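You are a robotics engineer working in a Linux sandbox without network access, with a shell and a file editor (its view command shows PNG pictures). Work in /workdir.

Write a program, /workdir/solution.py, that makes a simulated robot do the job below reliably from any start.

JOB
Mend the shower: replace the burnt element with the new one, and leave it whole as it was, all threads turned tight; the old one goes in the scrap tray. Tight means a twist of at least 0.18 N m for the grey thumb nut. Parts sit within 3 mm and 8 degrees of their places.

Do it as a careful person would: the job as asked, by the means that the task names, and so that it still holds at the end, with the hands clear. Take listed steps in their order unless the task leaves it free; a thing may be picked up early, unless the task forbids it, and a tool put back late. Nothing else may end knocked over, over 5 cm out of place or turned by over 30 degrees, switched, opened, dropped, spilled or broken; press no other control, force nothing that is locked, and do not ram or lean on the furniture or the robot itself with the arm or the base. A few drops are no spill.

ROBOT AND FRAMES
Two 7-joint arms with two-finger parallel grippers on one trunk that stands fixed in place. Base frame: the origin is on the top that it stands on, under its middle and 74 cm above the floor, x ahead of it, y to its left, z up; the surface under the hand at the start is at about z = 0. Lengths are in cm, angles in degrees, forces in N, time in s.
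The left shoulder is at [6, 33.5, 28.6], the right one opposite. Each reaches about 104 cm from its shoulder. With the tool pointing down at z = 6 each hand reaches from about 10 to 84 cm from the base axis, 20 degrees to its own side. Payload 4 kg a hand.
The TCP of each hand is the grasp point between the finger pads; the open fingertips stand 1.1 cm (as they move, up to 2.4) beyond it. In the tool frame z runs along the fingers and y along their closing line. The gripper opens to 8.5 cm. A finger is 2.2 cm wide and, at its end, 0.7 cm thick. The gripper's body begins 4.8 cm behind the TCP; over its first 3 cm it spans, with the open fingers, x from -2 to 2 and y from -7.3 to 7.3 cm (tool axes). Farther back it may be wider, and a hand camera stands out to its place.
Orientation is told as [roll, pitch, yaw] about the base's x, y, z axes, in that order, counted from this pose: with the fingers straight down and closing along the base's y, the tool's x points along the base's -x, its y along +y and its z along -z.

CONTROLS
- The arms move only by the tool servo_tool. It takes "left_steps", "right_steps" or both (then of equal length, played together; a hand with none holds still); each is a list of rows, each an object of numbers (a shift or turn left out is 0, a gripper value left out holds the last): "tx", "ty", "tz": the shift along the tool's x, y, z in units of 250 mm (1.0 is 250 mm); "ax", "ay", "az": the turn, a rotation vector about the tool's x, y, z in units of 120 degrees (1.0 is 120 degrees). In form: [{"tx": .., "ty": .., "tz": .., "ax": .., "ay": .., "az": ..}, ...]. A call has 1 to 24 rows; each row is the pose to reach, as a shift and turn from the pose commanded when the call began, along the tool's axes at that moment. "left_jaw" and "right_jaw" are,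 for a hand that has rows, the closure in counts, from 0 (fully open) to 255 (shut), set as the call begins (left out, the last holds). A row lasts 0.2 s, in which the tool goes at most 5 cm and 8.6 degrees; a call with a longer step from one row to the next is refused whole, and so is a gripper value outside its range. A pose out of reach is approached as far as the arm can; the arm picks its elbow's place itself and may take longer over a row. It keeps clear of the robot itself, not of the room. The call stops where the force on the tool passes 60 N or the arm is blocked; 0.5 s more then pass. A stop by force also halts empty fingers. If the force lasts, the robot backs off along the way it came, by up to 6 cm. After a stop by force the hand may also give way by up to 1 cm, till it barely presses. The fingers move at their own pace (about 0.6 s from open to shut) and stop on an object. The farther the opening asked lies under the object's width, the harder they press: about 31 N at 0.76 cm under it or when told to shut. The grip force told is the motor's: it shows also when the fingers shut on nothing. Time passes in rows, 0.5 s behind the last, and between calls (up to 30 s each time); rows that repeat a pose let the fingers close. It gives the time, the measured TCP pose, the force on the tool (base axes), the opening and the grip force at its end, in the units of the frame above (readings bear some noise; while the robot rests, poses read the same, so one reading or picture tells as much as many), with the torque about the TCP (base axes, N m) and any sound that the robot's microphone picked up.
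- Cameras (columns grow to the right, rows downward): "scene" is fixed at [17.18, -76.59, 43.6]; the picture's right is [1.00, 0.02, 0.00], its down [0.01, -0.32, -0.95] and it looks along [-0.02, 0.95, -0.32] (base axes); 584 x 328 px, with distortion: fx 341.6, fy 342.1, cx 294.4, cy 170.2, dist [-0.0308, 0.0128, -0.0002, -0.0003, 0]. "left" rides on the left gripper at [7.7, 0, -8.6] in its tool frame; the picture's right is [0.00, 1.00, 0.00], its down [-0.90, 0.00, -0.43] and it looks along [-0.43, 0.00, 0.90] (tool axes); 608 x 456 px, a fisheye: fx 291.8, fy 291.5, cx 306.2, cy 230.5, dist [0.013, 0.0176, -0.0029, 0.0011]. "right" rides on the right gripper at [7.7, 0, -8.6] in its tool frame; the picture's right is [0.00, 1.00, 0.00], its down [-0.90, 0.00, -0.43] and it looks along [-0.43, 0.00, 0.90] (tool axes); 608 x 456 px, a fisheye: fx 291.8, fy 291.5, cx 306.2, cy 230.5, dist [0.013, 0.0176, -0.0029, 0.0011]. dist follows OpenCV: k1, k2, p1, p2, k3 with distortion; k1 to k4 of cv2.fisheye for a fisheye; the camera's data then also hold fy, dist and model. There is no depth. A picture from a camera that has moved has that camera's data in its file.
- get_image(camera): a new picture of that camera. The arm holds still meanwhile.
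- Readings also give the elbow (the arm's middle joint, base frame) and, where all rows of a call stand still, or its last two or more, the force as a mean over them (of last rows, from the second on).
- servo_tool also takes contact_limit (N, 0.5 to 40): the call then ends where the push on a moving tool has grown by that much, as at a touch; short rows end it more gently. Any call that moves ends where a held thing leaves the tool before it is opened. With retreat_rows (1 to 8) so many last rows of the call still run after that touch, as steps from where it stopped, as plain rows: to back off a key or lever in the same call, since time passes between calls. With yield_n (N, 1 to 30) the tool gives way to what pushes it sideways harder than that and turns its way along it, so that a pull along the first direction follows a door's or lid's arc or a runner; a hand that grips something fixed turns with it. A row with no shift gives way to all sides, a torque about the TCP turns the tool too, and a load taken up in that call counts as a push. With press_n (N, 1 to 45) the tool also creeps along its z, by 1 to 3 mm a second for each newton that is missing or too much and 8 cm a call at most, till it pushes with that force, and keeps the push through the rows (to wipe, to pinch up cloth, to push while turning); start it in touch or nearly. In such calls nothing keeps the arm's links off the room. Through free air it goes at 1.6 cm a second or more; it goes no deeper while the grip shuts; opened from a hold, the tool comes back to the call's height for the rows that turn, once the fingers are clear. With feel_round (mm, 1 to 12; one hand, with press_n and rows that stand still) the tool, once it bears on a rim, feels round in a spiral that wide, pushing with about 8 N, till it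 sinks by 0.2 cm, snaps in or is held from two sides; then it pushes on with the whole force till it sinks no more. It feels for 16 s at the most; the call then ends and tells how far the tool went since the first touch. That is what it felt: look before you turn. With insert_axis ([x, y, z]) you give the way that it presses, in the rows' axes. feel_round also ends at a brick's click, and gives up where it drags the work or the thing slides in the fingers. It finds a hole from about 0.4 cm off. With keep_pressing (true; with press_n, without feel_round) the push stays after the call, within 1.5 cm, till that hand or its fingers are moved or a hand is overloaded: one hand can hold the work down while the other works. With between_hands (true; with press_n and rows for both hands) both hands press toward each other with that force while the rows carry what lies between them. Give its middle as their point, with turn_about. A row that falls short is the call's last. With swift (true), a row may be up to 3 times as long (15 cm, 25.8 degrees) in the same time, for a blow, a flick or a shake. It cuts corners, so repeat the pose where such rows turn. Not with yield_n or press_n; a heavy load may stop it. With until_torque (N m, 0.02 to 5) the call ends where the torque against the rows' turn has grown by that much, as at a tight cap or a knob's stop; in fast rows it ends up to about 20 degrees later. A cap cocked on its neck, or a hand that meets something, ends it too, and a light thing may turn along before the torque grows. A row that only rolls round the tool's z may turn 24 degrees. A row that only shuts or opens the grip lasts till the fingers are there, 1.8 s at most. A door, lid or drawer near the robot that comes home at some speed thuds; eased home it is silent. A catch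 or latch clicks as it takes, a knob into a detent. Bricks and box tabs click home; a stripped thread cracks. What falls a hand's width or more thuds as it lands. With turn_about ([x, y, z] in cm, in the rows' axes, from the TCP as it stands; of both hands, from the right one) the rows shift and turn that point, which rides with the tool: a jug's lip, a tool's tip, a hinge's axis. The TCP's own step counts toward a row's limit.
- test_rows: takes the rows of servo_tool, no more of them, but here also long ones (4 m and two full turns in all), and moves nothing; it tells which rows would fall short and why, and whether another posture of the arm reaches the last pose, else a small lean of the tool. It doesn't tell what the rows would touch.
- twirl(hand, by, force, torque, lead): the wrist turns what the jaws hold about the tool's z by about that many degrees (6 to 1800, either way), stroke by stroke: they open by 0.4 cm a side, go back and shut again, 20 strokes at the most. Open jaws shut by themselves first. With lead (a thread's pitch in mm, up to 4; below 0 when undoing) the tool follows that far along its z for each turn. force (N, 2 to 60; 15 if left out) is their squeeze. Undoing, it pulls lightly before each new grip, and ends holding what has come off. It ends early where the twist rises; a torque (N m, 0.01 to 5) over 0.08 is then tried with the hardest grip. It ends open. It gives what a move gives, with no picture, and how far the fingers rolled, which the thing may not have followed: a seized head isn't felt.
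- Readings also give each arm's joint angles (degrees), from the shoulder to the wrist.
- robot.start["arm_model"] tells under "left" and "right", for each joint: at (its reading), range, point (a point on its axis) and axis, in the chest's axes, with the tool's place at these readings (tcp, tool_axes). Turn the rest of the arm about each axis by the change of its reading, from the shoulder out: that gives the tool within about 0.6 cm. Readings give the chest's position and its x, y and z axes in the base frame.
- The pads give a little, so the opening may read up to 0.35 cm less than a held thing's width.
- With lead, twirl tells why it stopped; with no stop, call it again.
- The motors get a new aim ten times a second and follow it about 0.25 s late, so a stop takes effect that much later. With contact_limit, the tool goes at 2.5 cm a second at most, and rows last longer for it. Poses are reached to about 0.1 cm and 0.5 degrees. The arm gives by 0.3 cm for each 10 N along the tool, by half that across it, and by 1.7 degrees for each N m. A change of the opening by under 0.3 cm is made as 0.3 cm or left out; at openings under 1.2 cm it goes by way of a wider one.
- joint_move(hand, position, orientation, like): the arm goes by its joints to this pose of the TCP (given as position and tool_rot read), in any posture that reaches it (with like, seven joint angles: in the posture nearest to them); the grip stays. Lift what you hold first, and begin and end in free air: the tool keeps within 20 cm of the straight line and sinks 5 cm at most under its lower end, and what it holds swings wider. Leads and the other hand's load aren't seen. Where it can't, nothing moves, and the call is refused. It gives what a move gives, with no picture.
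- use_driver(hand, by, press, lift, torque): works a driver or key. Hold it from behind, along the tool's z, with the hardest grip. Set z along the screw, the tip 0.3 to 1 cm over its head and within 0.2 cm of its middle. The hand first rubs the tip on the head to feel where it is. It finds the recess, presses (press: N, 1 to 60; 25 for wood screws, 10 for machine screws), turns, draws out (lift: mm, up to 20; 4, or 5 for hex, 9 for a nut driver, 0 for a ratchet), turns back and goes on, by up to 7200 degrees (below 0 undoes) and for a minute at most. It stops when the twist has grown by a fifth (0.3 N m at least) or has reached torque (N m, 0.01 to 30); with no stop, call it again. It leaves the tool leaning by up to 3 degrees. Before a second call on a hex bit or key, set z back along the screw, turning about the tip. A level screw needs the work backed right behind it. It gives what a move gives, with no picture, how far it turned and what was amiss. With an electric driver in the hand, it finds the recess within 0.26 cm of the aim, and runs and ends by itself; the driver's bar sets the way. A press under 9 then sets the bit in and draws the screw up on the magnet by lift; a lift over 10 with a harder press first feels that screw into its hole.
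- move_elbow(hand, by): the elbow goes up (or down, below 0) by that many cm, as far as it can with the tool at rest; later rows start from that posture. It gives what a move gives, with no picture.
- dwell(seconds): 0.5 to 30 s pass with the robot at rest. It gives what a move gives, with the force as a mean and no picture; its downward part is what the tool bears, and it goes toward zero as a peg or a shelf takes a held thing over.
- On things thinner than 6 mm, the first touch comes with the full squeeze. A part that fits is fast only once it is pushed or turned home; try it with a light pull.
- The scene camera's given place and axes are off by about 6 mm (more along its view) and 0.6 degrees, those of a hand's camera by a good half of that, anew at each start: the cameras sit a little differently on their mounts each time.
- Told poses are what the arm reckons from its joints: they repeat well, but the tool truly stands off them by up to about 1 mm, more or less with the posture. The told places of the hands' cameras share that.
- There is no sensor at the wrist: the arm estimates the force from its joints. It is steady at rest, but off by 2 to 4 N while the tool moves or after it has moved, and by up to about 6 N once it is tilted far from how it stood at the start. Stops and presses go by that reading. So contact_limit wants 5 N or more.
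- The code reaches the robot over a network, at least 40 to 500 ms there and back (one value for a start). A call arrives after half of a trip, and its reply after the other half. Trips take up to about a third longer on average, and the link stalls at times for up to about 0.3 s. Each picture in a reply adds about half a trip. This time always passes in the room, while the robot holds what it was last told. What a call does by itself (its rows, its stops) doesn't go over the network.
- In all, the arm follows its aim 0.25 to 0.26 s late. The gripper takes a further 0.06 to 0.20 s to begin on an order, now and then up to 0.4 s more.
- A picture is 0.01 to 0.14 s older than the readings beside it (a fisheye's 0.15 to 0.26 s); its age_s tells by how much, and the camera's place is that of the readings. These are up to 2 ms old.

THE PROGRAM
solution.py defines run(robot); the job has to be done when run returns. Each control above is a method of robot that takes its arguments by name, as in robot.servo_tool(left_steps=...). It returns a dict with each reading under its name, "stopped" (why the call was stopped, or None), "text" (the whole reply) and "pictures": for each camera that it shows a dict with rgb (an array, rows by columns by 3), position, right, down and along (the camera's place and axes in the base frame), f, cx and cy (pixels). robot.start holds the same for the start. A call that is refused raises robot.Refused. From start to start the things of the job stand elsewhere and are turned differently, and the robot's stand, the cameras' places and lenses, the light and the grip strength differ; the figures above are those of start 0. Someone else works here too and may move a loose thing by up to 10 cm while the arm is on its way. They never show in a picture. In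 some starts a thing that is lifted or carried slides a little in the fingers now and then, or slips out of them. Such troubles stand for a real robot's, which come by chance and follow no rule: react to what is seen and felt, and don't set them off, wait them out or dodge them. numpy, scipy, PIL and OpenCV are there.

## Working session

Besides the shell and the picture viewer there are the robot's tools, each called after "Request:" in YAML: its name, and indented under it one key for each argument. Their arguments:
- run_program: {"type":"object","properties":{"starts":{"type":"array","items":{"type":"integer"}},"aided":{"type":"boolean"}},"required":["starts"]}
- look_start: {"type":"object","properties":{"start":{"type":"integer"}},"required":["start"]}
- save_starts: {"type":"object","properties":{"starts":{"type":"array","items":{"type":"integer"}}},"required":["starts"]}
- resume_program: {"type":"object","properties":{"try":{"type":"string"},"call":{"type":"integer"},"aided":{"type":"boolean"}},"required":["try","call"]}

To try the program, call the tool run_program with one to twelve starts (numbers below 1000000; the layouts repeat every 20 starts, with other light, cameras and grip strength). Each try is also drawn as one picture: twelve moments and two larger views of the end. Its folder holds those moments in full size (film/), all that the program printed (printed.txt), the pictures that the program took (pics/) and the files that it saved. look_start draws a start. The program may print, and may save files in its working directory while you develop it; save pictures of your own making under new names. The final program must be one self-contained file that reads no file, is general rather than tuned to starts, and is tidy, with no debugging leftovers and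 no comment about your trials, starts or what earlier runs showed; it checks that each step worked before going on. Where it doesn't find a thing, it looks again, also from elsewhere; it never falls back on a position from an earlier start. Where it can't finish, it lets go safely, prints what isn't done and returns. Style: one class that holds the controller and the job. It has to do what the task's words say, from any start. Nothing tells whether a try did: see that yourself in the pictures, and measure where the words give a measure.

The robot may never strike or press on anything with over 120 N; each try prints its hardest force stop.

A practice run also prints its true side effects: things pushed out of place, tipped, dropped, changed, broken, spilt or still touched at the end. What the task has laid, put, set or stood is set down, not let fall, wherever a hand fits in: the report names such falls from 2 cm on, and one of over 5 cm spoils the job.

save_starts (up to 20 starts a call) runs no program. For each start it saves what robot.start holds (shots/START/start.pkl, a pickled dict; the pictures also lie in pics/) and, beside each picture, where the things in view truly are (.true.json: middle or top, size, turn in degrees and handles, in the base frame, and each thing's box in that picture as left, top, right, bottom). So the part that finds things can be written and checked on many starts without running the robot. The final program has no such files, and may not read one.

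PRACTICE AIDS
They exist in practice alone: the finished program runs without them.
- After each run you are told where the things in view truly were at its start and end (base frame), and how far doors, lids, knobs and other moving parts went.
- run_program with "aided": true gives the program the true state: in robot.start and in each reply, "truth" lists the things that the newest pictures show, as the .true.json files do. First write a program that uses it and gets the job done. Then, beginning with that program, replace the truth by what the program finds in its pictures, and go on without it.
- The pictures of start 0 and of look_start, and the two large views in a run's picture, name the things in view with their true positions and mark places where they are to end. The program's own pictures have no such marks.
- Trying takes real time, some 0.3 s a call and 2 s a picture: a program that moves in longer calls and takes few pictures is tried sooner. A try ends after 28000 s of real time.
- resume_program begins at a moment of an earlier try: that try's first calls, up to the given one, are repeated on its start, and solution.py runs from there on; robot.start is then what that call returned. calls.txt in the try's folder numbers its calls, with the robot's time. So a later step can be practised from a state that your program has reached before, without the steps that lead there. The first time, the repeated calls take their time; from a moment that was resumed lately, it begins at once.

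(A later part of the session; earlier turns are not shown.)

```bash
cd /workdir; sed -n 720,1120p dev/main.py
```

```text
    def check_hold(self):
        """Look how the held part lies in the fingers: it may have slid along or across them, or turned."""
        view, pose, (part, _, lean) = self.look(), self.held(), self.load
        if upright(pose):
            _, y, z = self.tool().R.T
            along, across = (self.fit_face(view, part, pose, np.array([way, y]), 1.0) for way in (z, np.cross(y, UP)))
            score, pose = across if across[0] > along[0] + 0.12 else along
            if score > 0.95:
                self.take_hold(part, part is NEW and self.tabs(view, pose) or pose, lean)

    def grip_options(self, part, pose):
        """Ways to grip a loose part, as (cost, tool pose, lean); those that set it right cost least."""
        all_round, axis = range(0, 360, 15), pose.R[:, 2]
        if upright(pose):
            targets = [(0, pose.p + (part.grip - 1.2) * UP, 1.2)]
            ways = [(abs(lean) / 8 + (lean < 0) + 4 * (part is NUT and lean != 0), yaw, lean)
                    for yaw in all_round for lean in (0, -6, 6, -12, 12, -20, 20, -28, 28)]
        else:
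            lying, across = abs(axis[2]) < 0.7, np.cross(axis, UP)
            targets = [(2 * abs(u) + abs(v) + back / 2, middle(part, pose) + u * height(part) * axis + v * across, back)
                       for u, v, back in product((0, -0.25, 0.25), (0, -0.6, 0.6), (0.4, 1.4)) if lying or u == v == 0]
            yaws = (bearing(-axis), bearing(axis)) if lying else all_round
            ways = [(4 * (part is not OLD) + abs(lean) / 8, yaw, lean) for yaw in yaws for lean in (0, -12, 12, -24, 24)]
            if part is not OLD:
                ways += [(0, yaw, TIP_BACK) for yaw in (yaws[:1] if lying else yaws)]
        floor, options = placed(pose, lathe(part.profile))[:, 2].min(), []
        for (cost, yaw, lean), (extra, target, back) in product(ways, targets):
            grip = drawn_back(Pose(target, pointing(yaw, lean)), back)
            too_low = floor + 0.25 - placed(grip, fingertips(part.width))[:, 2].min()
            options.append((cost + extra, drawn_back(grip, max(too_low, 0) / np.cos(np.radians(lean))), lean))
        return options

    def home_in(self, part, grip):
        """Follow a standing part with the camera on the way in; gives the grip, or None if the part isn't there."""
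        for distance, limit in ((12, 1.0), (4, 0.4)):
            self.move(drawn_back(grip, distance))
            seen = self.sight(self.look(), part, self.places[part])
            if not seen or np.linalg.norm(seen.p - self.places[part].p) > limit:
                return None
            grip, self.places[part] = shifted(grip, seen.p - self.places[part].p), seen
        return grip

    def close_on(self, part, grip, lean):
        """Go the last bit and shut the fingers; if they land on something, rake the part into the open instead."""
        pose = self.places[part]
        self.move(drawn_back(grip, 3.5))
        if self.follow(self.path(self.tool(), grip, 0.5), contact_limit=9):
            ways = 3 * circle(12)
            away = ways[self.distance(middle(part, pose) + ways, self.obstacles(part)).argmax()]
            self.move(drawn_back(self.tool(), 0.4))
            self.follow(self.path(self.tool(), shifted(self.tool(), away), 0.5), contact_limit=9)
            return False
        self.jaws(0)
        if not self.grips(part):
            self.jaws(part.width + PLAY)
            return False
        centred = shifted(pose, grip.R[:, 1] * ((grip.p - middle(part, pose)) @ grip.R[:, 1]))
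        score, seen = self.fit_face(self.look(), part, pose)
        self.take_hold(part, seen if upright(pose) and score > 0.95 else centred, lean)
        del self.places[part]
        return True

    def pick(self, part, by_feel):
        """Grip a loose part and lift it; False if it isn't as it was seen last."""
        pose, blocks, options = self.places[part], self.obstacles(part), []
        top, by_sight = pose.p + height(part) * UP, upright(pose) and not by_feel
        for cost, grip, lean in self.grip_options(part, pose):
            sight_line = top + np.linspace(0.2, 0.8, 7)[:, None] * (compose(drawn_back(grip, 4), self.mount).p - top)
            hidden = by_sight and self.distance(sight_line, blocks).min() < 0.8
            options.append((cost + 3 * hidden + 3 * by_feel * self.chance.random(), grip, lean))
        _, grip, lean = self.choose(options, part.width + PLAY, part)
        self.jaws(part.width + PLAY)
        self.travel(drawn_back(grip, 12))
        exact = self.home_in(part, grip) if by_sight else grip
        if not (exact and self.close_on(part, exact, lean)):
            self.move(drawn_back(grip, 12))
            return False
        self.move(drawn_back(exact, 3))
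        self.check_hold()
        self.move(drawn_back(exact, 12))
        return True

    def fetch(self, part):
        """Take up a loose part, the right way up; one that has fallen over or stands askew is set right first."""
        misses = 0
        for _ in range(14):
            if part in self.unsure:
                self.seek(part)
            by_feel = misses > 1
            if not self.pick(part, by_feel):
                self.unsure.add(part)
                misses += 1
            elif part is OLD or upright(self.held()) and not by_feel and (part is not NUT or self.load.lean == 0):
                return
            else:
                self.park(part)
                misses = 0
        raise RuntimeError('the %s cannot be taken up' % part.name)

    def can_right(self, part, pose, blocks):
        """Whether there is reach and room for the grip with which a lying part is set on its foot."""
        grip = Pose(middle(part, pose), pointing(bearing(-pose.R[:, 2]), TIP_BACK))
        way = [drawn_back(grip, distance) for distance in (0, 5, 10, 15)]
        return all(map(self.reaches, way)) and self.clearance(way, part.width + PLAY, blocks) > 3

    def set_down(self, spots, leans, play):
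        """Set the load down at one of the spots (cost, xy) and let go; False if the way down is not free."""
        part, hold, gripped_at = self.load
        shape = np.concatenate([placed(hold, lathe(part.profile)), fingertips(part.width)])
        levels, blocks, options = self.ground(np.array([spot for _, spot in spots])), self.obstacles(), []
        for yaw, lean in grid(np.arange(0, 360, 15), leans):
            R = pointing(yaw, lean)
            offset = [*(R @ middle(part, hold))[:2], (shape @ R.T)[:, 2].min()]
            for (cost, spot), level in zip(spots, levels):
                goal = Pose(np.array([*spot, level]) - offset, R)
                after = compose(goal, hold)
                stuck = part is not OLD and not upright(after) and not self.can_right(part, after, blocks)
                options.append((cost + abs(lean - leans[0]) / 8 + 10 * stuck, goal))
        goal = self.choose(options, part.width + play)[1]
        stands = upright(compose(goal, hold)) and gripped_at != TIP_BACK
        doubt = 0.7 if stands else 1.7
        self.travel(shifted(goal, 4 * UP))
        self.check_hold()
        slid = self.tool().R @ (self.load.hold.p - hold.p)
        self.move(shifted(goal, (doubt + 0.5) * UP - slid))
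        self.lower(doubt + 1.5, 6)
        pose = self.held()
        if self.tool().p[2] + slid[2] - goal.p[2] > doubt:
            self.spoilt.append(pose.p[:2])
            self.move(shifted(goal, 6 * UP))
            return False
        self.release(play)
        self.places[part] = shifted(pose, (self.ground(pose.p[None])[0] - placed(pose, lathe(part.profile))[:, 2].min()) * UP)
        self.move(drawn_back(self.tool(), 10))
        seen = stands and self.sight(self.look(), part, self.places[part])
        if seen:
            self.places[part] = seen
        else:
            self.seek(part)
        return True

    def parking_spots(self, part):
        """Spots (cost, xy) in easy reach, best with room all round and no tall thing on the way from the shower."""
        spots = grid(np.arange(9, 58, 1.5), np.arange(-50, 50, 1.5))
        blocks = self.obstacles()
        gaps = beside(spots, blocks)
        tall = np.minimum(gaps[:, blocks[:, 7] > 10].min(1), self.beside_unknown(spots))
        room = np.minimum(gaps.min(1), tall) - max(part.profile[0][0], 4)
        way = np.min([self.beside_unknown(self.rod + share * (spots - self.rod)) for share in (0.25, 0.5, 0.75)], 0)
        reach = np.linalg.norm(spots - self.shoulders['right'][:2], axis=1)
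        costs = np.linalg.norm(spots - self.rod, axis=1) / 20 - np.minimum(room, 6) - (np.minimum(tall, 14) + np.minimum(way, 10)) / 2
        usable = (room > 0.5) & (reach > 33) & (reach < 64)
        for spot in self.spoilt:
            usable &= np.linalg.norm(spots - spot, axis=1) > 6
        chosen = []
        while usable.any():
            best = np.where(usable, costs, np.inf).argmin()
            chosen.append((costs[best], spots[best]))
            usable &= np.linalg.norm(spots - spots[best], axis=1) > 4
        if not chosen:
            raise RuntimeError('there is no room on the table for the ' + part.name)
        return chosen

    def park(self, part):
        """Set the held part on the table; one that was gripped to be turned gets its quarter turn."""
        lean = TIP_OVER if self.load.lean == TIP_BACK else self.load.lean
        if not any(self.set_down(self.parking_spots(part), [lean], PLAY) for _ in range(3)):
            raise RuntimeError('the %s cannot be set down' % part.name)
        return True

    def scrap(self, part):
        """Set the burnt element in the tray, and see that it is there."""
        for _ in range(3):
            before = self.tray.p
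            if not self.find_tray(self.look_round(before + 4 * UP), before[:2] + patch(14, 2)):
                self.find_tray(self.scan(STATIONS[0]), grid(np.arange(0, 62, 2.0), np.arange(-56, 56, 2.0)))
            elif np.linalg.norm(self.tray.p - before) < 1.5:
                break
        spots = [(np.hypot(*offset) / 10, placed(self.tray, np.r_[offset, 0])[:2]) for offset in grid((0, -3, 3), (0, -1.5, 1.5))]
        leans = self.load.lean + np.array([0, -8, 8, -16, 16, -24, 24])
        if not self.set_down(spots, leans, 1.0):
            raise RuntimeError('something is in the way in the tray')
        return self.in_tray(part)

    def in_tray(self, part):
        return (abs(placed(inverse(self.tray), middle(part, self.places[part]))[:2]) < np.array(TRAY[:2]) / 2).all()

    # Work on the rod

    def take_off(self, part):
        """Grip a part on the rod, unscrewing it if it is the nut, and lift it clear."""
        pose = standing(self.rod, part.seat)
        grip = self.rolled(pose.p + part.grip * UP, -90 if part is NUT else 0)
        self.jaws(part.width + PLAY)
        self.travel(self.above(grip, max(grip.p[2] + 2.5, 21)))
        self.settle(shifted(grip, 2.5 * UP))
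        if self.follow(self.path(self.tool(), grip, 0.5), contact_limit=9):
            raise RuntimeError('something is in the way of the ' + part.name)
        if part is NUT:
            self.unscrew(grip)
            pose = shifted(pose, (self.tool().p[2] - grip.p[2]) * UP)
        else:
            self.jaws(0)
        self.stack.remove(part)
        if part is CHAMBER and RING in self.stack:  # it rides on the chamber
            self.stack.remove(RING)
        if not self.grips(part):
            raise InterruptedError
        self.take_hold(part, pose)
        lift = ROD_TIP + 2.0 - pose.p[2]
        self.move(Pose(self.tool().p + UP, turn('z', -15 * (part is NUT)) @ self.tool().R), step=0.4)
        self.move(Pose(self.tool().p + (lift - 1) * UP, turn('z', -75 * (part is NUT)) @ self.tool().R), step=1.5)
        self.check_hold()

    def unscrew(self, grip):
        for _ in range(7):
            if 'come off' in self.call('twirl', hand='right', by=-720, force=40, lead=-PITCH_MM):
                return
            self.move(self.above(grip, min(self.tool().p[2], grip.p[2] + ROD_TIP - NUT.seat)))
        raise RuntimeError('the thumb nut does not come off')

    def thread_on(self, part):
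        """Bring the held part's hole over the rod and feel it on; if it misses, try close around."""
        if part is NEW:
            yaws = [(0, self.contacts + 120 * k) for k in range(3)]
        else:
            yaws = [(0 if part is NUT else abs(wrap(yaw)) / 10, yaw) for yaw in range(0, 360, 10)]
        options = [(cost, compose(standing(self.rod, part.touch, yaw), inverse(self.load.hold)), yaw) for cost, yaw in yaws]
        if part is NUT:  # leave the wrist room for a first long stroke
            options = [(abs(self.posture(pose)[6] - 90) / 10, pose, yaw) for _, pose, yaw in options]
        yaw = self.choose(options, part.width)[2]

        def aim(z, offset=(0, 0)):
            return compose(standing(self.rod + offset, z, yaw), inverse(self.load.hold))

        self.travel(aim(ROD_TIP + 2.5))
        self.check_hold()
        for offset in np.concatenate([[(0, 0)], 0.13 * circle(6)[:, :2], 0.26 * circle(10)[:, :2], 0.39 * circle(14)[:, :2]]):
            self.settle(aim(part.touch + 0.7, offset))
            if not self.lower(2.2, 8, step=0.25):
                return
            self.check_hold()
            if part.touch - self.held().p[2] > {NUT: 0.27, RING: 0.5}.get(part, 0.9):
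                return
        self.move(aim(ROD_TIP + 2.5))
        raise RuntimeError('the %s does not go on the rod' % part.name)

    def sink_to(self, z):
        """Lower the held part till its foot is at z or it meets its seat."""
        for _ in range(4):
            if self.held().p[2] > z + 0.9:
                self.lower(self.held().p[2] - z, 10, step=0.5)

    def push_home(self, part):
        self.sink_to(part.seat - 0.6)
        self.release()
        return True

    def plug_in(self):
        """Push the new element on with its tabs over the contacts, and let go; tells whether it clicked there."""
        self.sink_to(NEW.seat + 1.2)
        self.check_hold()
        for _ in range(3):
            (x, y, z), axes = self.held()
            above_seat = Pose(np.array([x, y, max(z, NEW.seat + 1.2)]), turn('z', wrap(self.contacts - yaw_of(axes), 120)) @ axes)
            self.move(compose(above_seat, inverse(self.load.hold)), step=0.4)
            self.sounds = ''
            for force in (26, 32, 38):
                if 'snap' not in self.sounds:
                    self.lower(2.2, force, step=0.25)
            self.check_hold()
            if abs(wrap(yaw_of(self.held().R) - self.contacts, 120)) < 4:
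                break
        self.release()
        return 'snap' in self.sounds

    def screw_tight(self):
        """Run the nut down, then prove it with a harder grip and twist; tells whether it stood that."""
        grip, self.load = Pose(np.array([*self.rod, 0.0]), self.tool().R), None
        for _ in range(7):
            stopped = self.call('twirl', hand='right', by=540, force=20, lead=PITCH_MM, torque=0.2)
            self.move(self.above(grip, max(self.tool().p[2], NUT.seat + NUT.grip)))
            if stopped and 'torque' in self.call('twirl', hand='right', by=120, force=40, lead=PITCH_MM, torque=0.3):
                return True
        return False

    def fit(self, part):
        """Put the held part in its place on the rod; tells whether it sits there as it should."""
        self.thread_on(part)
        home = self.screw_tight() if part is NUT else self.plug_in() if part is NEW else self.push_home(part)
        self.rise(OVER_ROD)
        proud = self.standing_proud(part)
        if proud is None:
            raise InterruptedError
        self.stack.append(part)
        return home and proud < 0.4

    def fit_ring(self):
        """The ring comes back on the chamber; it is fitted by itself only if it has fallen off."""
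        proud = self.standing_proud(RING)
        if proud is None:
            self.places[RING] = self.dropped.get(CHAMBER, standing(self.rod))
            self.unsure.add(RING)
        else:
            self.stack.append(RING)
        if proud is None or proud > 0.4:
            self.carry(RING, self.fit)

    def recover(self, part):
        """Find a part that has left the fingers: it has slid back down the rod, or it lies somewhere below."""
        self.load, below = None, self.tool().p[:2]
        self.jaws(part.width + PLAY)
        self.rise(OVER_ROD)
        if np.linalg.norm(below - self.rod) < 4 and self.standing_proud(part) is not None:
            self.stack.append(part)
        else:
            self.places[part] = self.dropped[part] = standing(below)
            self.seek(part)

    def carry(self, part, deliver):
        """Take a part from wherever it is and deliver it, again if that fails or the part slips."""
        for _ in range(6):
            try:
                if part in self.stack:
                    self.take_off(part)
                else:
                    self.fetch(part)
                if deliver(part):
                    return
            except InterruptedError:
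                self.recover(part)
        raise RuntimeError('the %s could not be brought to its place' % part.name)

    def discard(self):
        """The burnt element is set down in the tray; if it slips in there and can't be taken up again, it stays."""
        try:
            self.carry(OLD, self.scrap)
        except RuntimeError:
            if OLD not in self.places or not self.in_tray(OLD):
                raise

    # The job

    def withdraw(self):
        """Put down what is still held and take the hand clear."""
        try:
            if self.load:
                self.rise(ROD_TIP + 2.5 + self.load.part.grip)
                self.park(self.load.part)
        except (RuntimeError, InterruptedError, self.robot.Refused):
            if self.load and self.grips(self.load.part):
                self.lower(self.tool().p[2], 6, step=0.5)
            self.load = None
        self.jaws(max(self.state['right_finger_gap'], 7.0))
        self.rise(36)

    def run(self):
        steps = [('find the shower and its things', self.survey)]
        steps += [('take off the ' + part.name, partial(self.carry, part, self.park)) for part in (NUT, ROSE, CHAMBER)]
        steps += [('put the burnt element in the scrap tray', self.discard), ('find the contacts', self.find_contacts)]
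        steps += [('fit the ' + part.name, self.fit_ring if part is RING else partial(self.carry, part, self.fit))
                  for part in (NEW, CHAMBER, RING, ROSE, NUT)]
        try:
            while steps:
                steps[0][1]()
                del steps[0]
            print('The shower is mended.')
        except (RuntimeError, self.robot.Refused) as error:
            print('Stopped, as %s. Not done: %s.' % (error, '; '.join(name for name, _ in steps)))
        try:
            self.withdraw()
        except (RuntimeError, InterruptedError, self.robot.Refused) as error:
            print('The hand is not clear, as %s.' % error)


def run(robot):
    ShowerRepair(robot).run()
```

```bash
cd /workdir; cat dev/harness.py dev/inj1.py dev/build.sh dev/ev.sh dev/tr.py dev/off.py; ls runs/023_start75; cat shots/*/pics/000_scene.true.json 2>/dev/null | head -c 2500
```

```text
# ---- development harness (not part of the final program) ----
import pickle, traceback, time as _time
TN={NUT:'grey thumb nut',ROSE:'shower rose',RING:'red sealing ring',CHAMBER:'blue heating chamber',OLD:'burnt element',NEW:'new element'}
np.set_printoptions(precision=2, suppress=True, linewidth=200)
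_LOG=open('log.txt','w')
def fmt(x):
    if isinstance(x,Part): return x.name
    if isinstance(x,Pose): return 'P(%s yaw %.0f up %.2f)'%(x.p,yaw_of(x.R),x.R[2,2])
    if isinstance(x,View): return 'view'
    if isinstance(x,(float,np.floating)): return '%.2f'%x
    if isinstance(x,(tuple,list)): return '('+','.join(map(fmt,x))+')' if len(x)<5 else '[%d]'%len(x)
    if isinstance(x,np.ndarray): return str(x) if x.size<5 else 'arr%d'%len(x)
    if callable(x): return x.__name__
    return str(x)
class Spy:
    def __init__(s,robot):
        s.r=robot; s.start=robot.start; s.Refused=robot.Refused; s.T={}; s.n=0; s.pics=[]; s.clock=0; s.job=None; s.first=True
        s.note(robot.start)
    def note(s,reply):
        for t in reply.get('truth') or []: s.T[t['name']]=t
    def __getattr__(s,name):
        f=getattr(s.r,name)
        def g(**k):
            s.n+=1
            r=f(**k); s.note(r); s.clock=r.get('clock',s.clock)
            if name=='get_image':
                c={a:b for a,b in r['pictures']['right'].items() if a!='rgb'}
                s.pics.append(dict(tag='/'.join(s.job.trail),cam=c,truth=r.get('truth'),state={a:b for a,b in s.job.state.items() if a not in('pictures','truth')},load=s.job.load and (s.job.load.part.name,tuple(s.job.load.hold)),n=s.n))
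            elif name=='test_rows':
                if 'short' in r['text'] or s.first: s.job.say('  ? test',len(k['right_steps']),r['text'][:260]); s.first=False
            elif r.get('stopped') or r.get('heard') or name in('twirl','move_elbow') or 'short' in r.get('text',''):
                s.job.say('  !',name,{a:b for a,b in k.items() if 'steps' not in a},'->',r.get('stopped'),r.get('heard'),r['right_position'],'gap',r['right_finger_gap'],'F',r['right_ft_force'],'J7',r['right_joint angles'][6], r['text'][:200] if 'short' in r.get('text','') else '')
            return r
        return g
class Logged(ShowerRepair):
    trail=[]
    def say(s,*a): print('%4d %3d %6.1f'%(s.robot.n,len(s.robot.pics),s.robot.clock),' '*len(s.trail),*map(fmt,a),file=_LOG,flush=True)
    def err(s,part,pose):
        t=s.robot.T.get(TN[part])
        if not t or pose is None: return ''
        return 'err %s true yaw %s tilt %s'%(middle(part,pose)-[*t['centre'][:2],np.mean(t['foot_top_z'])],t['yaw'],t['tilt'])
def _wrap(name,after=None,quiet=False):
    f=getattr(ShowerRepair,name)
    def g(s,*a,**k):
        if not quiet: s.say(name,*a)
        s.trail=s.trail+[name+(' '+a[0].name if a and isinstance(a[0],Part) else '')]
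        try: r=f(s,*a,**k)
        except BaseException as e:
            s.trail=s.trail[:-1]; s.say(name,'RAISED',repr(e)); raise
        s.trail=s.trail[:-1]
        s.say(name,*(a[1:2] if quiet else ()),'=>',r,after(s,r,*a) if after else '')
        return r
    g.__name__=name
    setattr(Logged,name,g)
for _n in 'survey take_off fetch pick park scrap thread_on push_home plug_in screw_tight fit fit_ring recover unscrew withdraw look_round scan'.split(): _wrap(_n)
_wrap('set_down',lambda s,r,*a:'')
_wrap('seek',lambda s,r,p:fmt(s.places[p])+s.err(p,s.places[p]))
_wrap('sight',lambda s,r,v,p,q:s.err(p,r or q),True)
_wrap('search',None,True); _wrap('tabs',None,True); _wrap('which_way_up',None,True); _wrap('standing_proud'); _wrap('fit_face',None,True)
_wrap('home_in',None,True); _wrap('close_on',None,True); _wrap('lower',lambda s,r,*a:'z %.2f'%s.tool().p[2]+(' foot %.2f'%s.held().p[2] if s.load else ''),True)
_wrap('check_hold',lambda s,r:'hold %s '%s.load.hold.p+fmt(s.held())+s.err(s.load.part,s.held()),True)
_wrap('take_hold',lambda s,r,*a:'hold %s '%s.load.hold.p+s.err(s.load.part,s.held()),True)
_wrap('calibrate',lambda s,r,*a:'rod %s true %s'%(s.rod,s.robot.T.get('shower rose',{}).get('centre')),True)
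_wrap('find_tray',lambda s,r,*a:'%s true %s'%(fmt(s.tray),[s.robot.T.get('scrap',{}).get(k) for k in('top','yaw')]),True)
_wrap('find_contacts',lambda s,r:s.contacts,True)
def _choose(s,options,gap,but=None):
    r=ShowerRepair.choose(s,options,gap,but)
    s.say('choose',r[0],r[1],*r[2:],'room %.1f'%s.clearance([drawn_back(r[1],d) for d in (0,4,8,12)],gap,s.obstacles(but)),'J7 %.0f'%s.posture(r[1])[6]); return r
Logged.choose=_choose
#INJECT
def run(robot):
    spy=Spy(robot); job=spy.job=Logged(spy)
    try: job.run()
    except Exception: traceback.print_exc(file=_LOG); print(traceback.format_exc()[-600:])
    job.say('end')
    pickle.dump(spy.pics,open('log.pkl','wb'))
    pickle.dump(dict(mount=tuple(job.mount),rod=job.rod,board=job.board and tuple(job.board),tray=job.tray and tuple(job.tray),open_table=job.open_table),open('job.pkl','wb'))
import random
CHANCES={('thumb nut','off'):1.0,('thumb nut','fit'):1.0,('new element','fit'):0.6,('burnt element','off'):0.5,('chamber','off'):0.2,('chamber','fit'):0.2}
def _follow(s,poses,**o):
    if not hasattr(s,'rng'):
        s.rng=random.Random(repr(s.robot.start['pictures']['right']['position'])+repr(s.robot.start['pictures']['right']['rgb'].sum())); s.plan={}; s.run_len=0
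    if s.load and s.trail and not o:
        part=s.load.part; key=(part.name,'fit' if s.contacts is not None else 'off')
        if key not in s.plan:
            s.plan[key]=s.rng.uniform(4,40) if s.rng.random()<CHANCES.get(key,0) else None; s.run_len=0
        if s.plan[key] is not None:
            d=s.run_len+np.cumsum(np.linalg.norm(np.diff([s.tool().p]+[p.p for p in poses],axis=0),axis=1))
            if d[-1]>s.plan[key]:
                i=int(np.argmax(d>s.plan[key])); s.plan[key]=None
                if i: ShowerRepair.follow(s,poses[:i])
                s.load=None
                s.say('INJECTED DROP',part,s.tool())
                ShowerRepair.follow(s,poses[i:i+3],right_jaw=int(255*(1-(part.width+0.8)/8.5)))
                s.call('dwell',seconds=0.5)
                raise InterruptedError
            s.run_len=d[-1]
    return ShowerRepair.follow(s,poses,**o)
Logged.follow=_follow
#!/bin/bash
# build.sh [inject-file]: solution.py = main + harness
cd /workdir; python3 - "$@" <<'P'
import sys
h=open('dev/harness.py').read()
if len(sys.argv)>1: h=h.replace('#INJECT',open(sys.argv[1]).read())
open('solution.py','w').write(open('dev/main.py').read()+h)
P
python3 -c "import ast;ast.parse(open('/workdir/solution.py').read())"
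for d in "$@"; do echo "== $d"; grep -e INJECT -e "left the tool" -e "pick => False" -e "RAISED Run" -e "recover =>" -e "seek =>" -e "move_elbow" -e "? test" -e "! servo.*short" -e "set_down => False" -e "fit => False" -e Traceback $d/log.txt | cut -c1-170 | sed -e 's/   */ /g' | awk '{k=$4$5; if(++c[k]<=7) print}'; done
import sys; sys.path.insert(0,'/workdir/dev')
from off import *
d,name=sys.argv[1],sys.argv[2]; lo=int(sys.argv[3]) if len(sys.argv)>3 else 0; hi=int(sys.argv[4]) if len(sys.argv)>4 else 999
for i,e in enumerate(pickle.load(open(d+'/log.pkl','rb'))):
    t=[t for t in e['truth'] or [] if name in t['name']]
    if t and lo<=i+1<=hi:
        t=t[0]; s=e['state']; tool=Pose(np.array(s['right_position']), turn('xyz', s['right_tool_rot']) @ DOWN)
        print(i+1,e['n'],e['tag'][-50:].ljust(50),t['centre'],t['yaw'],'tilt',t['tilt'],'| tool yaw %.1f'%yaw_of(tool.R),'rel %.1f'%wrap(t['yaw']-yaw_of(tool.R)),placed(inverse(tool),np.array([*t['centre'][:2],np.mean(t['foot_top_z'])])),s['right_finger_gap'])
"""offline harness on v1 datasets"""
import sys; sys.path.insert(0,'/workdir/dev')
import pickle, time, numpy as np, cv2
import main as M
from main import *
from data import entries, runs, pic
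from mont import mont
np.set_printoptions(precision=2, suppress=True, linewidth=200)
TN={NUT:'grey thumb nut',ROSE:'shower rose',RING:'red sealing ring',CHAMBER:'blue heating chamber',OLD:'burnt element',NEW:'new element'}
class Fake:
    Refused=OSError
    def __init__(s): s.start=pickle.load(open('/workdir/shots/0/start.pkl','rb'))
    def dwell(s,**k): return dict(s.e['state'],stopped=None)
    def get_image(s,camera): return {'pictures':{'right':pic(s.e)}}
def job():
    return ShowerRepair(Fake())
def view(j,e):
    j.robot.e=e; return j.look()
def setup(d,full=True):
    E=entries(d); j=job(); V=[view(j,e) for e in E[:11]]
    j.calibrate(V[3:],np.array(E[3]['T']['shower rose']['centre'][:2]))
    T={}
    for e in E[:11]: T.update(e['T'])
    j.board=standing(j.rod); j.tray=standing(T['scrap']['top'],0,T['scrap']['yaw'])
    j.places[NEW]=standing(T['new element']['centre']); j.map_table(V); del j.places[NEW]
    return j,E,V,T
def load(d):
    """a run of main+harness: job with its calibration, entries"""
    j=job(); S=pickle.load(open(d+'/job.pkl','rb'))
    j.mount=Pose(*S['mount']); j.rod=S['rod']; j.board=S['board'] and Pose(*S['board']); j.tray=S['tray'] and Pose(*S['tray']); j.open_table=S['open_table']
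    return j,entries(d)
def foot(t): return np.array([*t['centre'][:2],t['foot_top_z'][0]])
def rect(j,v,centre,half=2.4,n=150):
    g=np.linspace(-half,half,n); P=np.column_stack([grid(g,g),np.zeros(n*n)])@v.tool.R.T*[-1,-1,1]
    P[:,2]=0
    return read(v.rgb,j.project(v,(centre+P).reshape(n,n,3))).astype(np.uint8)[:,:,::-1].copy()
calls.txt
film
film.png
job.pkl
log.pkl
log.txt
pics
printed.txt
solution.py
{"time_s": 0.0, "things": [{"name": "shower rose", "centre": [21.5, 10.0, 12.4], "size": [12.6, 12.6, 6.3], "yaw": -90.0, "tilt": 0, "foot_top_z": [9.3, 15.6], "box": [292, 166, 338, 198]}, {"name": "new element", "centre": [19.8, 27.4, 2.2], "size": [3.8, 3.8, 4.4], "yaw": 166.0, "tilt": 0, "foot_top_z": [0.0, 4.4]}, {"name": "grey thumb nut", "centre": [21.5, 10.0, 16.5], "size": [3.4, 3.4, 1.9], "yaw": -90.0, "tilt": 0, "foot_top_z": [15.6, 17.5], "box": [309, 158, 322, 168]}, {"name": "scrap", "top": [16.6, -15.6, 0.4], "size": [12.4, 9.4], "yaw": -66.0}, {"name": "leaflet", "centre": [50.2, 6.9, 13.3], "size": [42.0, 19.3, 26.5], "yaw": -74.0, "tilt": 0, "foot_top_z": [0.0, 26.5], "box": [355, 116, 523, 276]}]}{"time_s": 0.0, "things": [{"name": "shower rose", "centre": [21.5, 5.0, 12.4], "size": [12.6, 12.6, 6.3], "yaw": -90.0, "tilt": 0, "foot_top_z": [9.3, 15.6], "box": [301, 180, 346, 211]}, {"name": "new element", "centre": [25.1, 20.2, 2.2], "size": [3.8, 3.8, 4.4], "yaw": -37.0, "tilt": 0, "foot_top_z": [0.0, 4.4]}, {"name": "grey thumb nut", "centre": [21.5, 5.0, 16.5], "size": [3.4, 3.4, 1.9], "yaw": -90.0, "tilt": 0, "foot_top_z": [15.6, 17.5], "box": [317, 174, 330, 184]}, {"name": "scrap", "top": [10.9, -13.5, 0.4], "size": [12.4, 9.4], "yaw": -81.0}, {"name": "leaflet", "centre": [53.2, 16.6, 13.3], "size": [42.0, 19.3, 26.5], "yaw": -72.0, "tilt":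 0, "foot_top_z": [0.0, 26.5], "box": [374, 124, 499, 257]}]}{"time_s": 0.0, "things": [{"name": "shower rose", "centre": [21.5, 0.0, 12.4], "size": [12.6, 12.6, 6.3], "yaw": -90.0, "tilt": 0, "foot_top_z": [9.3, 15.6], "box": [264, 169, 307, 212]}, {"name": "new element", "centre": [23.5, 16.3, 2.2], "size": [3.8, 3.8, 4.4], "yaw": 127.0, "tilt": 0, "foot_top_z": [0.0, 4.4], "box": [236, 166, 250, 182]}, {"name": "grey thumb nut", "centre": [21.5, 0.0, 16.5], "size": [3.4, 3.4, 1.9], "yaw": -90.0, "tilt": 0, "foot_top_z": [15.6, 17.5], "box": [279, 177, 291, 190]}, {"name": "scrap", "top": [23.6, -19.9, 0.4], "size": [12.4, 9.4], "yaw": -93.0}, {"name": "leaflet", "centre": [55.8, -9.1, 13.3], "size": [42.0, 19.3, 26.5], "yaw": -100.0, "tilt": 0, "foot_top_z": [0.0, 26.5], "box": [288, 34, 402, 181]}]}{"time_s": 0.0, "things": [{"name": "shower rose", "centre": [16.5, -10.0, 12.4], "size": [12.6, 12.6, 6.3], "yaw": -90.0, "tilt": 0, "foot_top_z": [9.3, 15.6], "box": [252, 196, 299, 230]}, {"name": "new element", "centre": [22.8, 7.2, 2.2], "size": [3.8, 3.8, 4.4], "yaw": -132.0, "tilt": 0, "foo
```

```bash
cd /workdir; sh dev/ev.sh runs/023_start75 runs/023_start77 runs/023_start90 runs/023_start86 2>&1 | cut -c1-200 | head -120
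```

```text
== runs/023_start75
 39 11 62.1 ? test 4 every row is in reach
 59 12 300.7 ! move_elbow {'hand': 'right', 'by': 25} -> None None (21.58,-0.01,21.45) gap 3.26 F (1.40,-0.20,0.20) J7 118.80 
 60 12 300.7 ? test 6 right hand would fall short: row 4, 5, 6 (row 4: joint 6, 7 at its end (1 is at the shoulder); short by 1.8 cm and 104.0 degrees; another po
 61 12 300.7 ? test 7 right hand would fall short: row 4, 5, 6, 7 (row 4: joint 6, 7 at its end (1 is at the shoulder); short by 11.1 cm and 81.0 degrees; another
 62 12 300.7 ? test 6 right hand would fall short: row 4, 5, 6 (row 4: joint 6, 7 at its end (1 is at the shoulder); short by 2.2 cm and 88.0 degrees; another pos
 63 12 300.7 ? test 7 right hand would fall short: row 4, 5, 6, 7 (row 4: joint 6, 7 at its end (1 is at the shoulder); short by 9.5 cm and 69.0 degrees; another 
 64 12 300.7 ? test 6 right hand would fall short: row 4, 5, 6 (row 4: joint 6, 7 at its end (1 is at the shoulder); short by 1.0 cm and 121.0 degrees; another po
 65 12 300.7 ? test 7 right hand would fall short: row 5, 6, 7 (row 5: joint 6, 7 at its end (1 is at the shoulder); short by 0.8 cm and 121.0 degrees; another po
 71 12 308.1 INJECTED DROP thumb nut P([ 35.76 -29.41 22.71] yaw -117 up -1.00)
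 107 18 345.2 seek => None P([ 32.43 -23.86 0. ] yaw -0 up 1.00)err [0.03 0.24 0. ] true yaw -19.0 tilt 0
 107 18 345.2 recover => None 
 127 22 364.0 ! move_elbow {'hand': 'right', 'by': 25} -> None None (33.42,-25.06,14.62) gap 3.39 F (2.00,-0.90,0.10) J7 112.40 
 129 22 365.7 ! move_elbow {'hand': 'right', 'by': 25} -> None None (33.42,-25.05,14.63) gap 3.39 F (1.30,-0.30,0.30) J7 123.00 
 195 33 437.1 ! move_elbow {'hand': 'right', 'by': 25} -> None None (34.56,-50.06,17.50) gap 7.20 F (0.60,-0.30,1.60) J7 5.30 
 209 34 455.0 INJECTED DROP chamber P([23. 17.1 24.11] yaw -109 up -1.00)
 228 37 474.0 ! move_elbow {'hand': 'right', 'by': 25} -> None None (23.89,26.27,17.09) gap 7.10 F (1.20,0.00,0.60) J7 74.90 
 243 40 489.4 seek => None P([14.75 15.79 0. ] yaw -0 up 1.00)err [ 0.55 1.19 -0.05] true yaw -88.0 tilt 154
 243 40 489.4 recover => None 
 251 41 497.4 pick => False 
 266 44 510.8 seek => None P([11.21 15.26 2.7 ] yaw -14 up 0.00)err [ 0.02 -0.09 -0.45] true yaw -88.0 tilt 154
 298 47 551.5 ! move_elbow {'hand': 'right', 'by': 25} -> None None (2.48,19.20,6.01) gap 7.17 F (1.30,3.40,1.70) J7 -152.70 
 300 47 553.2 ! move_elbow {'hand': 'right', 'by': 25} -> None None (2.48,19.20,6.01) gap 7.17 F (1.20,3.30,1.80) J7 -152.70 
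 302 47 555.4 set_down RAISED RuntimeError('the arm does not reach a pose that it needs')
 302 47 555.4 park RAISED RuntimeError('the arm does not reach a pose that it needs')
 302 47 555.4 fetch RAISED RuntimeError('the arm does not reach a pose that it needs')
 310 47 565.1 withdraw RAISED RuntimeError('the arm does not reach a pose that it needs')
== runs/023_start77
 40 11 74.2 ? test 4 every row is in reach
 63 12 312.2 ! move_elbow {'hand': 'right', 'by': 25} -> None None (26.49,10.09,21.39) gap 3.29 F (0.90,0.50,0.80) J7 110.80 
 68 12 319.8 INJECTED DROP thumb nut P([ 9. 15.95 17.38] yaw -135 up -1.00)
 103 18 358.8 seek => None P([12.04 11.71 1.9 ] yaw -180 up -1.00)err [-0.06 0.11 0. ] true yaw 101.0 tilt 180
 103 18 358.8 recover => None 
 117 20 374.1 ? test 4 right hand would fall short: row 2, 3, 4 (row 2: the arm would meet the robot's body; short by 0.8 cm and 13.0 degrees; another posture of 
 118 20 374.1 ? test 7 right hand would fall short: row 5, 6, 7 (row 5: joint 6, 7 at its end (1 is at the shoulder); short by 11.8 cm and 31.0 degrees; another p
 119 20 374.1 ? test 4 right hand would fall short: row 2, 3, 4 (row 2: the arm would meet the robot's body; short by 1.0 cm and 21.0 degrees; another posture of 
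 120 20 374.1 ? test 7 right hand would fall short: row 6 (row 6: the arm would meet the robot's body; short by 4.5 cm and 15.0 degrees; another posture of the ar
 121 20 374.1 ? test 3 right hand would fall short: row 2, 3 (row 2: the arm would meet the robot's body; short by 0.5 cm and 13.0 degrees; another posture of the
 122 20 374.1 ? test 6 right hand would fall short: row 5, 6 (row 5: joint 6, 7 at its end (1 is at the shoulder); short by 10.4 cm and 34.0 degrees; another post
 126 20 385.4 ! move_elbow {'hand': 'right', 'by': 25} -> None None (6.66,16.01,9.17) gap 3.33 F (0.50,0.10,1.60) J7 -78.70 
 128 20 387.5 ! move_elbow {'hand': 'right', 'by': 25} -> None None (6.66,16.01,9.17) gap 3.33 F (0.50,0.20,1.60) J7 -78.70 
 130 20 393.7 set_down RAISED RuntimeError('the arm does not reach a pose that it needs')
 130 20 393.7 park RAISED RuntimeError('the arm does not reach a pose that it needs')
 130 20 393.7 fetch RAISED RuntimeError('the arm does not reach a pose that it needs')
 141 20 406.0 ! move_elbow {'hand': 'right', 'by': 25} -> None None (6.70,16.05,12.20) gap 3.33 F (-0.10,0.60,1.40) J7 -88.40 
 143 20 408.2 ! move_elbow {'hand': 'right', 'by': 25} -> None None (6.70,16.06,12.20) gap 3.33 F (-0.10,0.50,1.50) J7 -88.40 
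 146 20 415.5 set_down RAISED RuntimeError('the arm does not reach a pose that it needs')
 146 20 415.5 park RAISED RuntimeError('the arm does not reach a pose that it needs')
== runs/023_start90
 39 11 63.1 ? test 4 every row is in reach
 59 12 295.1 ! move_elbow {'hand': 'right', 'by': 25} -> None None (21.51,-0.10,21.44) gap 3.28 F (0.70,-0.50,0.20) J7 117.80 
 63 12 301.8 INJECTED DROP thumb nut P([36.1 16.03 11.06] yaw -120 up -1.00)
 82 15 320.2 seek => None P([36.45 16.44 0. ] yaw -0 up 1.00)err [-0.05 -0.06 0. ] true yaw -16.0 tilt 0
 82 15 320.2 recover => None 
 222 37 472.0 seek => None P([23.55 16.34 0. ] yaw 37 up 1.00)err [0.05 0.04 0. ] true yaw 127.0 tilt 0
 241 41 491.3 INJECTED DROP new element P([23.52 16.38 12.28] yaw -105 up -1.00)
 275 47 525.2 seek => None P([17.41 14.63 1.9 ] yaw 15 up 0.00)err [0.03 0. 0. ] true yaw 106.0 tilt 90
 275 47 525.2 recover => None 
 290 49 542.9 ? test 3 right hand would fall short: row 2 (row 2: the arm would meet the robot's body; short by 1.7 cm and 6.0 degrees; another posture of the arm
 291 49 542.9 ? test 6 right hand would fall short: row 5 (row 5: the arm would meet the robot's body; short by 6.8 cm and 17.0 degrees; another posture of the ar
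 306 51 563.5 ! move_elbow {'hand': 'right', 'by': 25} -> None None (17.97,19.00,16.18) gap 5.60 F (-0.30,-0.40,-0.30) J7 -84.60 
 312 52 569.2 ! move_elbow {'hand': 'right', 'by': 25} -> None None (17.88,18.94,16.17) gap 5.60 F (-1.10,0.30,-0.40) J7 -11.80 
 317 53 573.5 seek => None P([17.87 18.91 4.4 ] yaw 180 up -1.00)err [-0.03 0.01 0. ] true yaw 75.0 tilt 180
 318 53 575.9 ! move_elbow {'hand': 'right', 'by': 25} -> None None (17.96,19.05,16.27) gap 5.60 F (-0.20,0.30,0.20) J7 72.60 
 332 55 589.8 ? test 5 right hand would fall short: row 3, 4, 5 (row 3: joint 6, 7 at its end (1 is at the shoulder); short by 0.5 cm and 36.0 degrees; another po
 333 55 589.8 ? test 8 right hand would fall short: row 4, 6, 7, 8 (row 4: joint 6, 7 at its end (1 is at the shoulder); short by 0.1 cm and 5.0 degrees; another 
 334 55 589.8 ? test 4 right hand would fall short: row 3, 4 (row 3: joint 6, 7 at its end (1 is at the shoulder); short by 0.3 cm and 33.0 degrees; another postu
 335 55 589.8 ? test 7 right hand would fall short: row 4, 6, 7 (row 4: joint 6, 7 at its end (1 is at the shoulder); short by 0.1 cm and 5.0 degrees; another pos
 339 55 602.4 ! move_elbow {'hand': 'right', 'by': 25} -> None None (9.48,16.57,8.42) gap 3.80 F (-2.90,0.20,-0.20) J7 -124.10 
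 341 55 604.3 ! move_elbow {'hand': 'right', 'by': 25} -> None None (9.48,16.57,8.42) gap 3.80 F (-2.90,0.00,-0.10) J7 -124.10 
 344 55 612.4 set_down RAISED RuntimeError('the arm does not reach a pose that it needs')
 344 55 612.4 park RAISED RuntimeError('the arm does not reach a pose that it needs')
 344 55 612.4 fetch RAISED RuntimeError('the arm does not reach a pose that it needs')
 346 55 616.6 ! move_elbow {'hand': 'right', 'by': 25} -> None None (11.70,17.22,24.05) gap 3.80 F (-1.40,0.00,-0.50) J7 70.40 
 359 55 638.5 set_down RAISED RuntimeError('the arm does not reach a pose that it needs')
 359 55 638.5 park RAISED RuntimeError('the arm does not reach a pose that it needs')
== runs/023_start86
 39 11 71.9 ? test 4 every row is in reach
 59 12 295.6 INJECTED DROP thumb nut P([19.54 14.57 17.13] yaw -105 up -1.00)
 64 12 303.0 ! move_elbow {'hand': 'right', 'by': 25} -> None None (19.55,14.50,23.51) gap 5.13 F (-0.20,1.50,-0.30) J7 -11.00 
 75 14 315.9 ! move_elbow {'hand': 'right', 'by': 25} -> None None (19.54,14.44,14.98) gap 5.13 F (-0.90,1.00,0.40) J7 -9.90 
 80 15 321.1 seek => None P([18.57 15.58 0. ] yaw -0 up 1.00)err [-0.13 0.08 0. ] true yaw -145.0 tilt 0
 80 15 321.1 recover => None 
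 81 15 323.7 ! move_elbow {'hand': 'right', 'by': 25} -> None None (19.55,14.54,14.93) gap 5.13 F (-0.30,1.40,0.20) J7 69.00 
 145 24 408.1 INJECTED DROP chamber P([26.49 -4.99 17.42] yaw -126 up -1.00)
 153 25 416.8 recover => None 
 194 29 475.4 INJECTED DROP burnt element P([ 22.03 -26.92 23.91] yaw 121 up -1.00)
 209 31 492.6 ! move_elbow {'hand': 'right', 'by': 25} -> None None (22.06,-26.89,21.16) gap 5.57 F (0.20,0.60,-0.10) J7 -6.50 
 214 32 497.9 seek => None P([ 22.05 -26.95 0.4 ] yaw -0 up 1.00)err [ 0.05 -0.05 0. ] true yaw 163.0 tilt 0
 214 32 497.9 recover => None 
 249 39 543.0 ! move_elbow {'hand': 'right', 'by': 25} -> None None (22.02,-26.90,17.99) gap 3.80 F (-0.10,-0.10,-1.60) J7 74.40 
 281 45 582.3 seek => None P([31.12 9.94 0. ] yaw -36 up 1.00)err [ 0.02 0.04 -0. ] true yaw -66.0 tilt 0
 304 49 610.1 INJECTED DROP new element P([30.65 8.37 22.01] yaw -123 up -1.00)
 343 55 657.9 seek => None P([39.12 10.38 1.9 ] yaw 19 up 0.00)err [0. 0.1 0. ] true yaw 111.0 tilt 90
 343 55 657.9 recover => None 
 357 57 677.9 ! move_elbow {'hand': 'right', 'by': 25} -> None None (37.65,9.92,14.50) gap 3.68 F (-1.60,0.00,-0.80) J7 123.70 
 375 59 708.9 ! move_elbow {'hand': 'right', 'by': 25} -> None None (36.00,-47.09,15.90) gap 5.57 F (-1.30,2.00,-1.00) J7 -60.80 
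 386 61 721.6 seek => None P([ 37.07 -44.97 1.9 ] yaw 46 up -0.00)err [0.04 0.05 0. ] true yaw 135.0 tilt 90
 387 61 721.6 ? test 4 right hand would fall short: row 3, 4 (row 3: joint 6, 7 at its end (1 is at the shoulder); short by 0.2 cm and 9.0 degrees; another posture
 388 61 721.6 ? test 8 right hand would fall short: row 6, 7, 8 (row 6: joint 4 at its end (1 is at the shoulder); short by 10.9 cm and 127.0 degrees; another post
 389 61 721.6 ? test 4 right hand would fall short: row 3, 4 (row 3: joint 6, 7 at its end (1 is at the shoulder); short by 0.1 cm and 7.0 degrees; another posture
 390 61 721.6 ? test 8 right hand would fall short: row 6, 7, 8 (row 6: joint 4 at its end (1 is at the shoulder); short by 10.6 cm and 125.0 degrees; another post
 391 61 721.6 ? test 4 right hand would fall short: row 3, 4 (row 3: joint 6, 7 at its end (1 is at the shoulder); short by 0.3 cm and 10.0 degrees; another postur
 392 61 721.6 ? test 8 right hand would fall short: row 6, 7, 8 (row 6: joint 4 at its end (1 is at the shoulder); short by 11.5 cm and 131.0 degrees; another post
 459 67 781.0 seek => None P([ 37.3 -45.2 1.9] yaw 45 up -0.00)err [ 0.05 -0.06 0. ] true yaw 135.0 tilt 90
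 532 73 840.0 seek => None P([ 38.63 -46.64 1.9 ] yaw 43 up -0.00)err [0.02 0.06 0. ] true yaw -45.0 tilt 90
 876 99 1111.6 ! servo_tool {} -> stopped in row 4 (right hand): the held thing left the tool; the commanded pose is now the measured one None (36.19,-47.16,14.45) 
 908 105 1153.4 recover => None 
1478 148 1790.8 INJECTED DROP thumb nut P([19.35 14.42 7.11] yaw -105 up -1.00)
1568 151 1872.8 recover => None 
```

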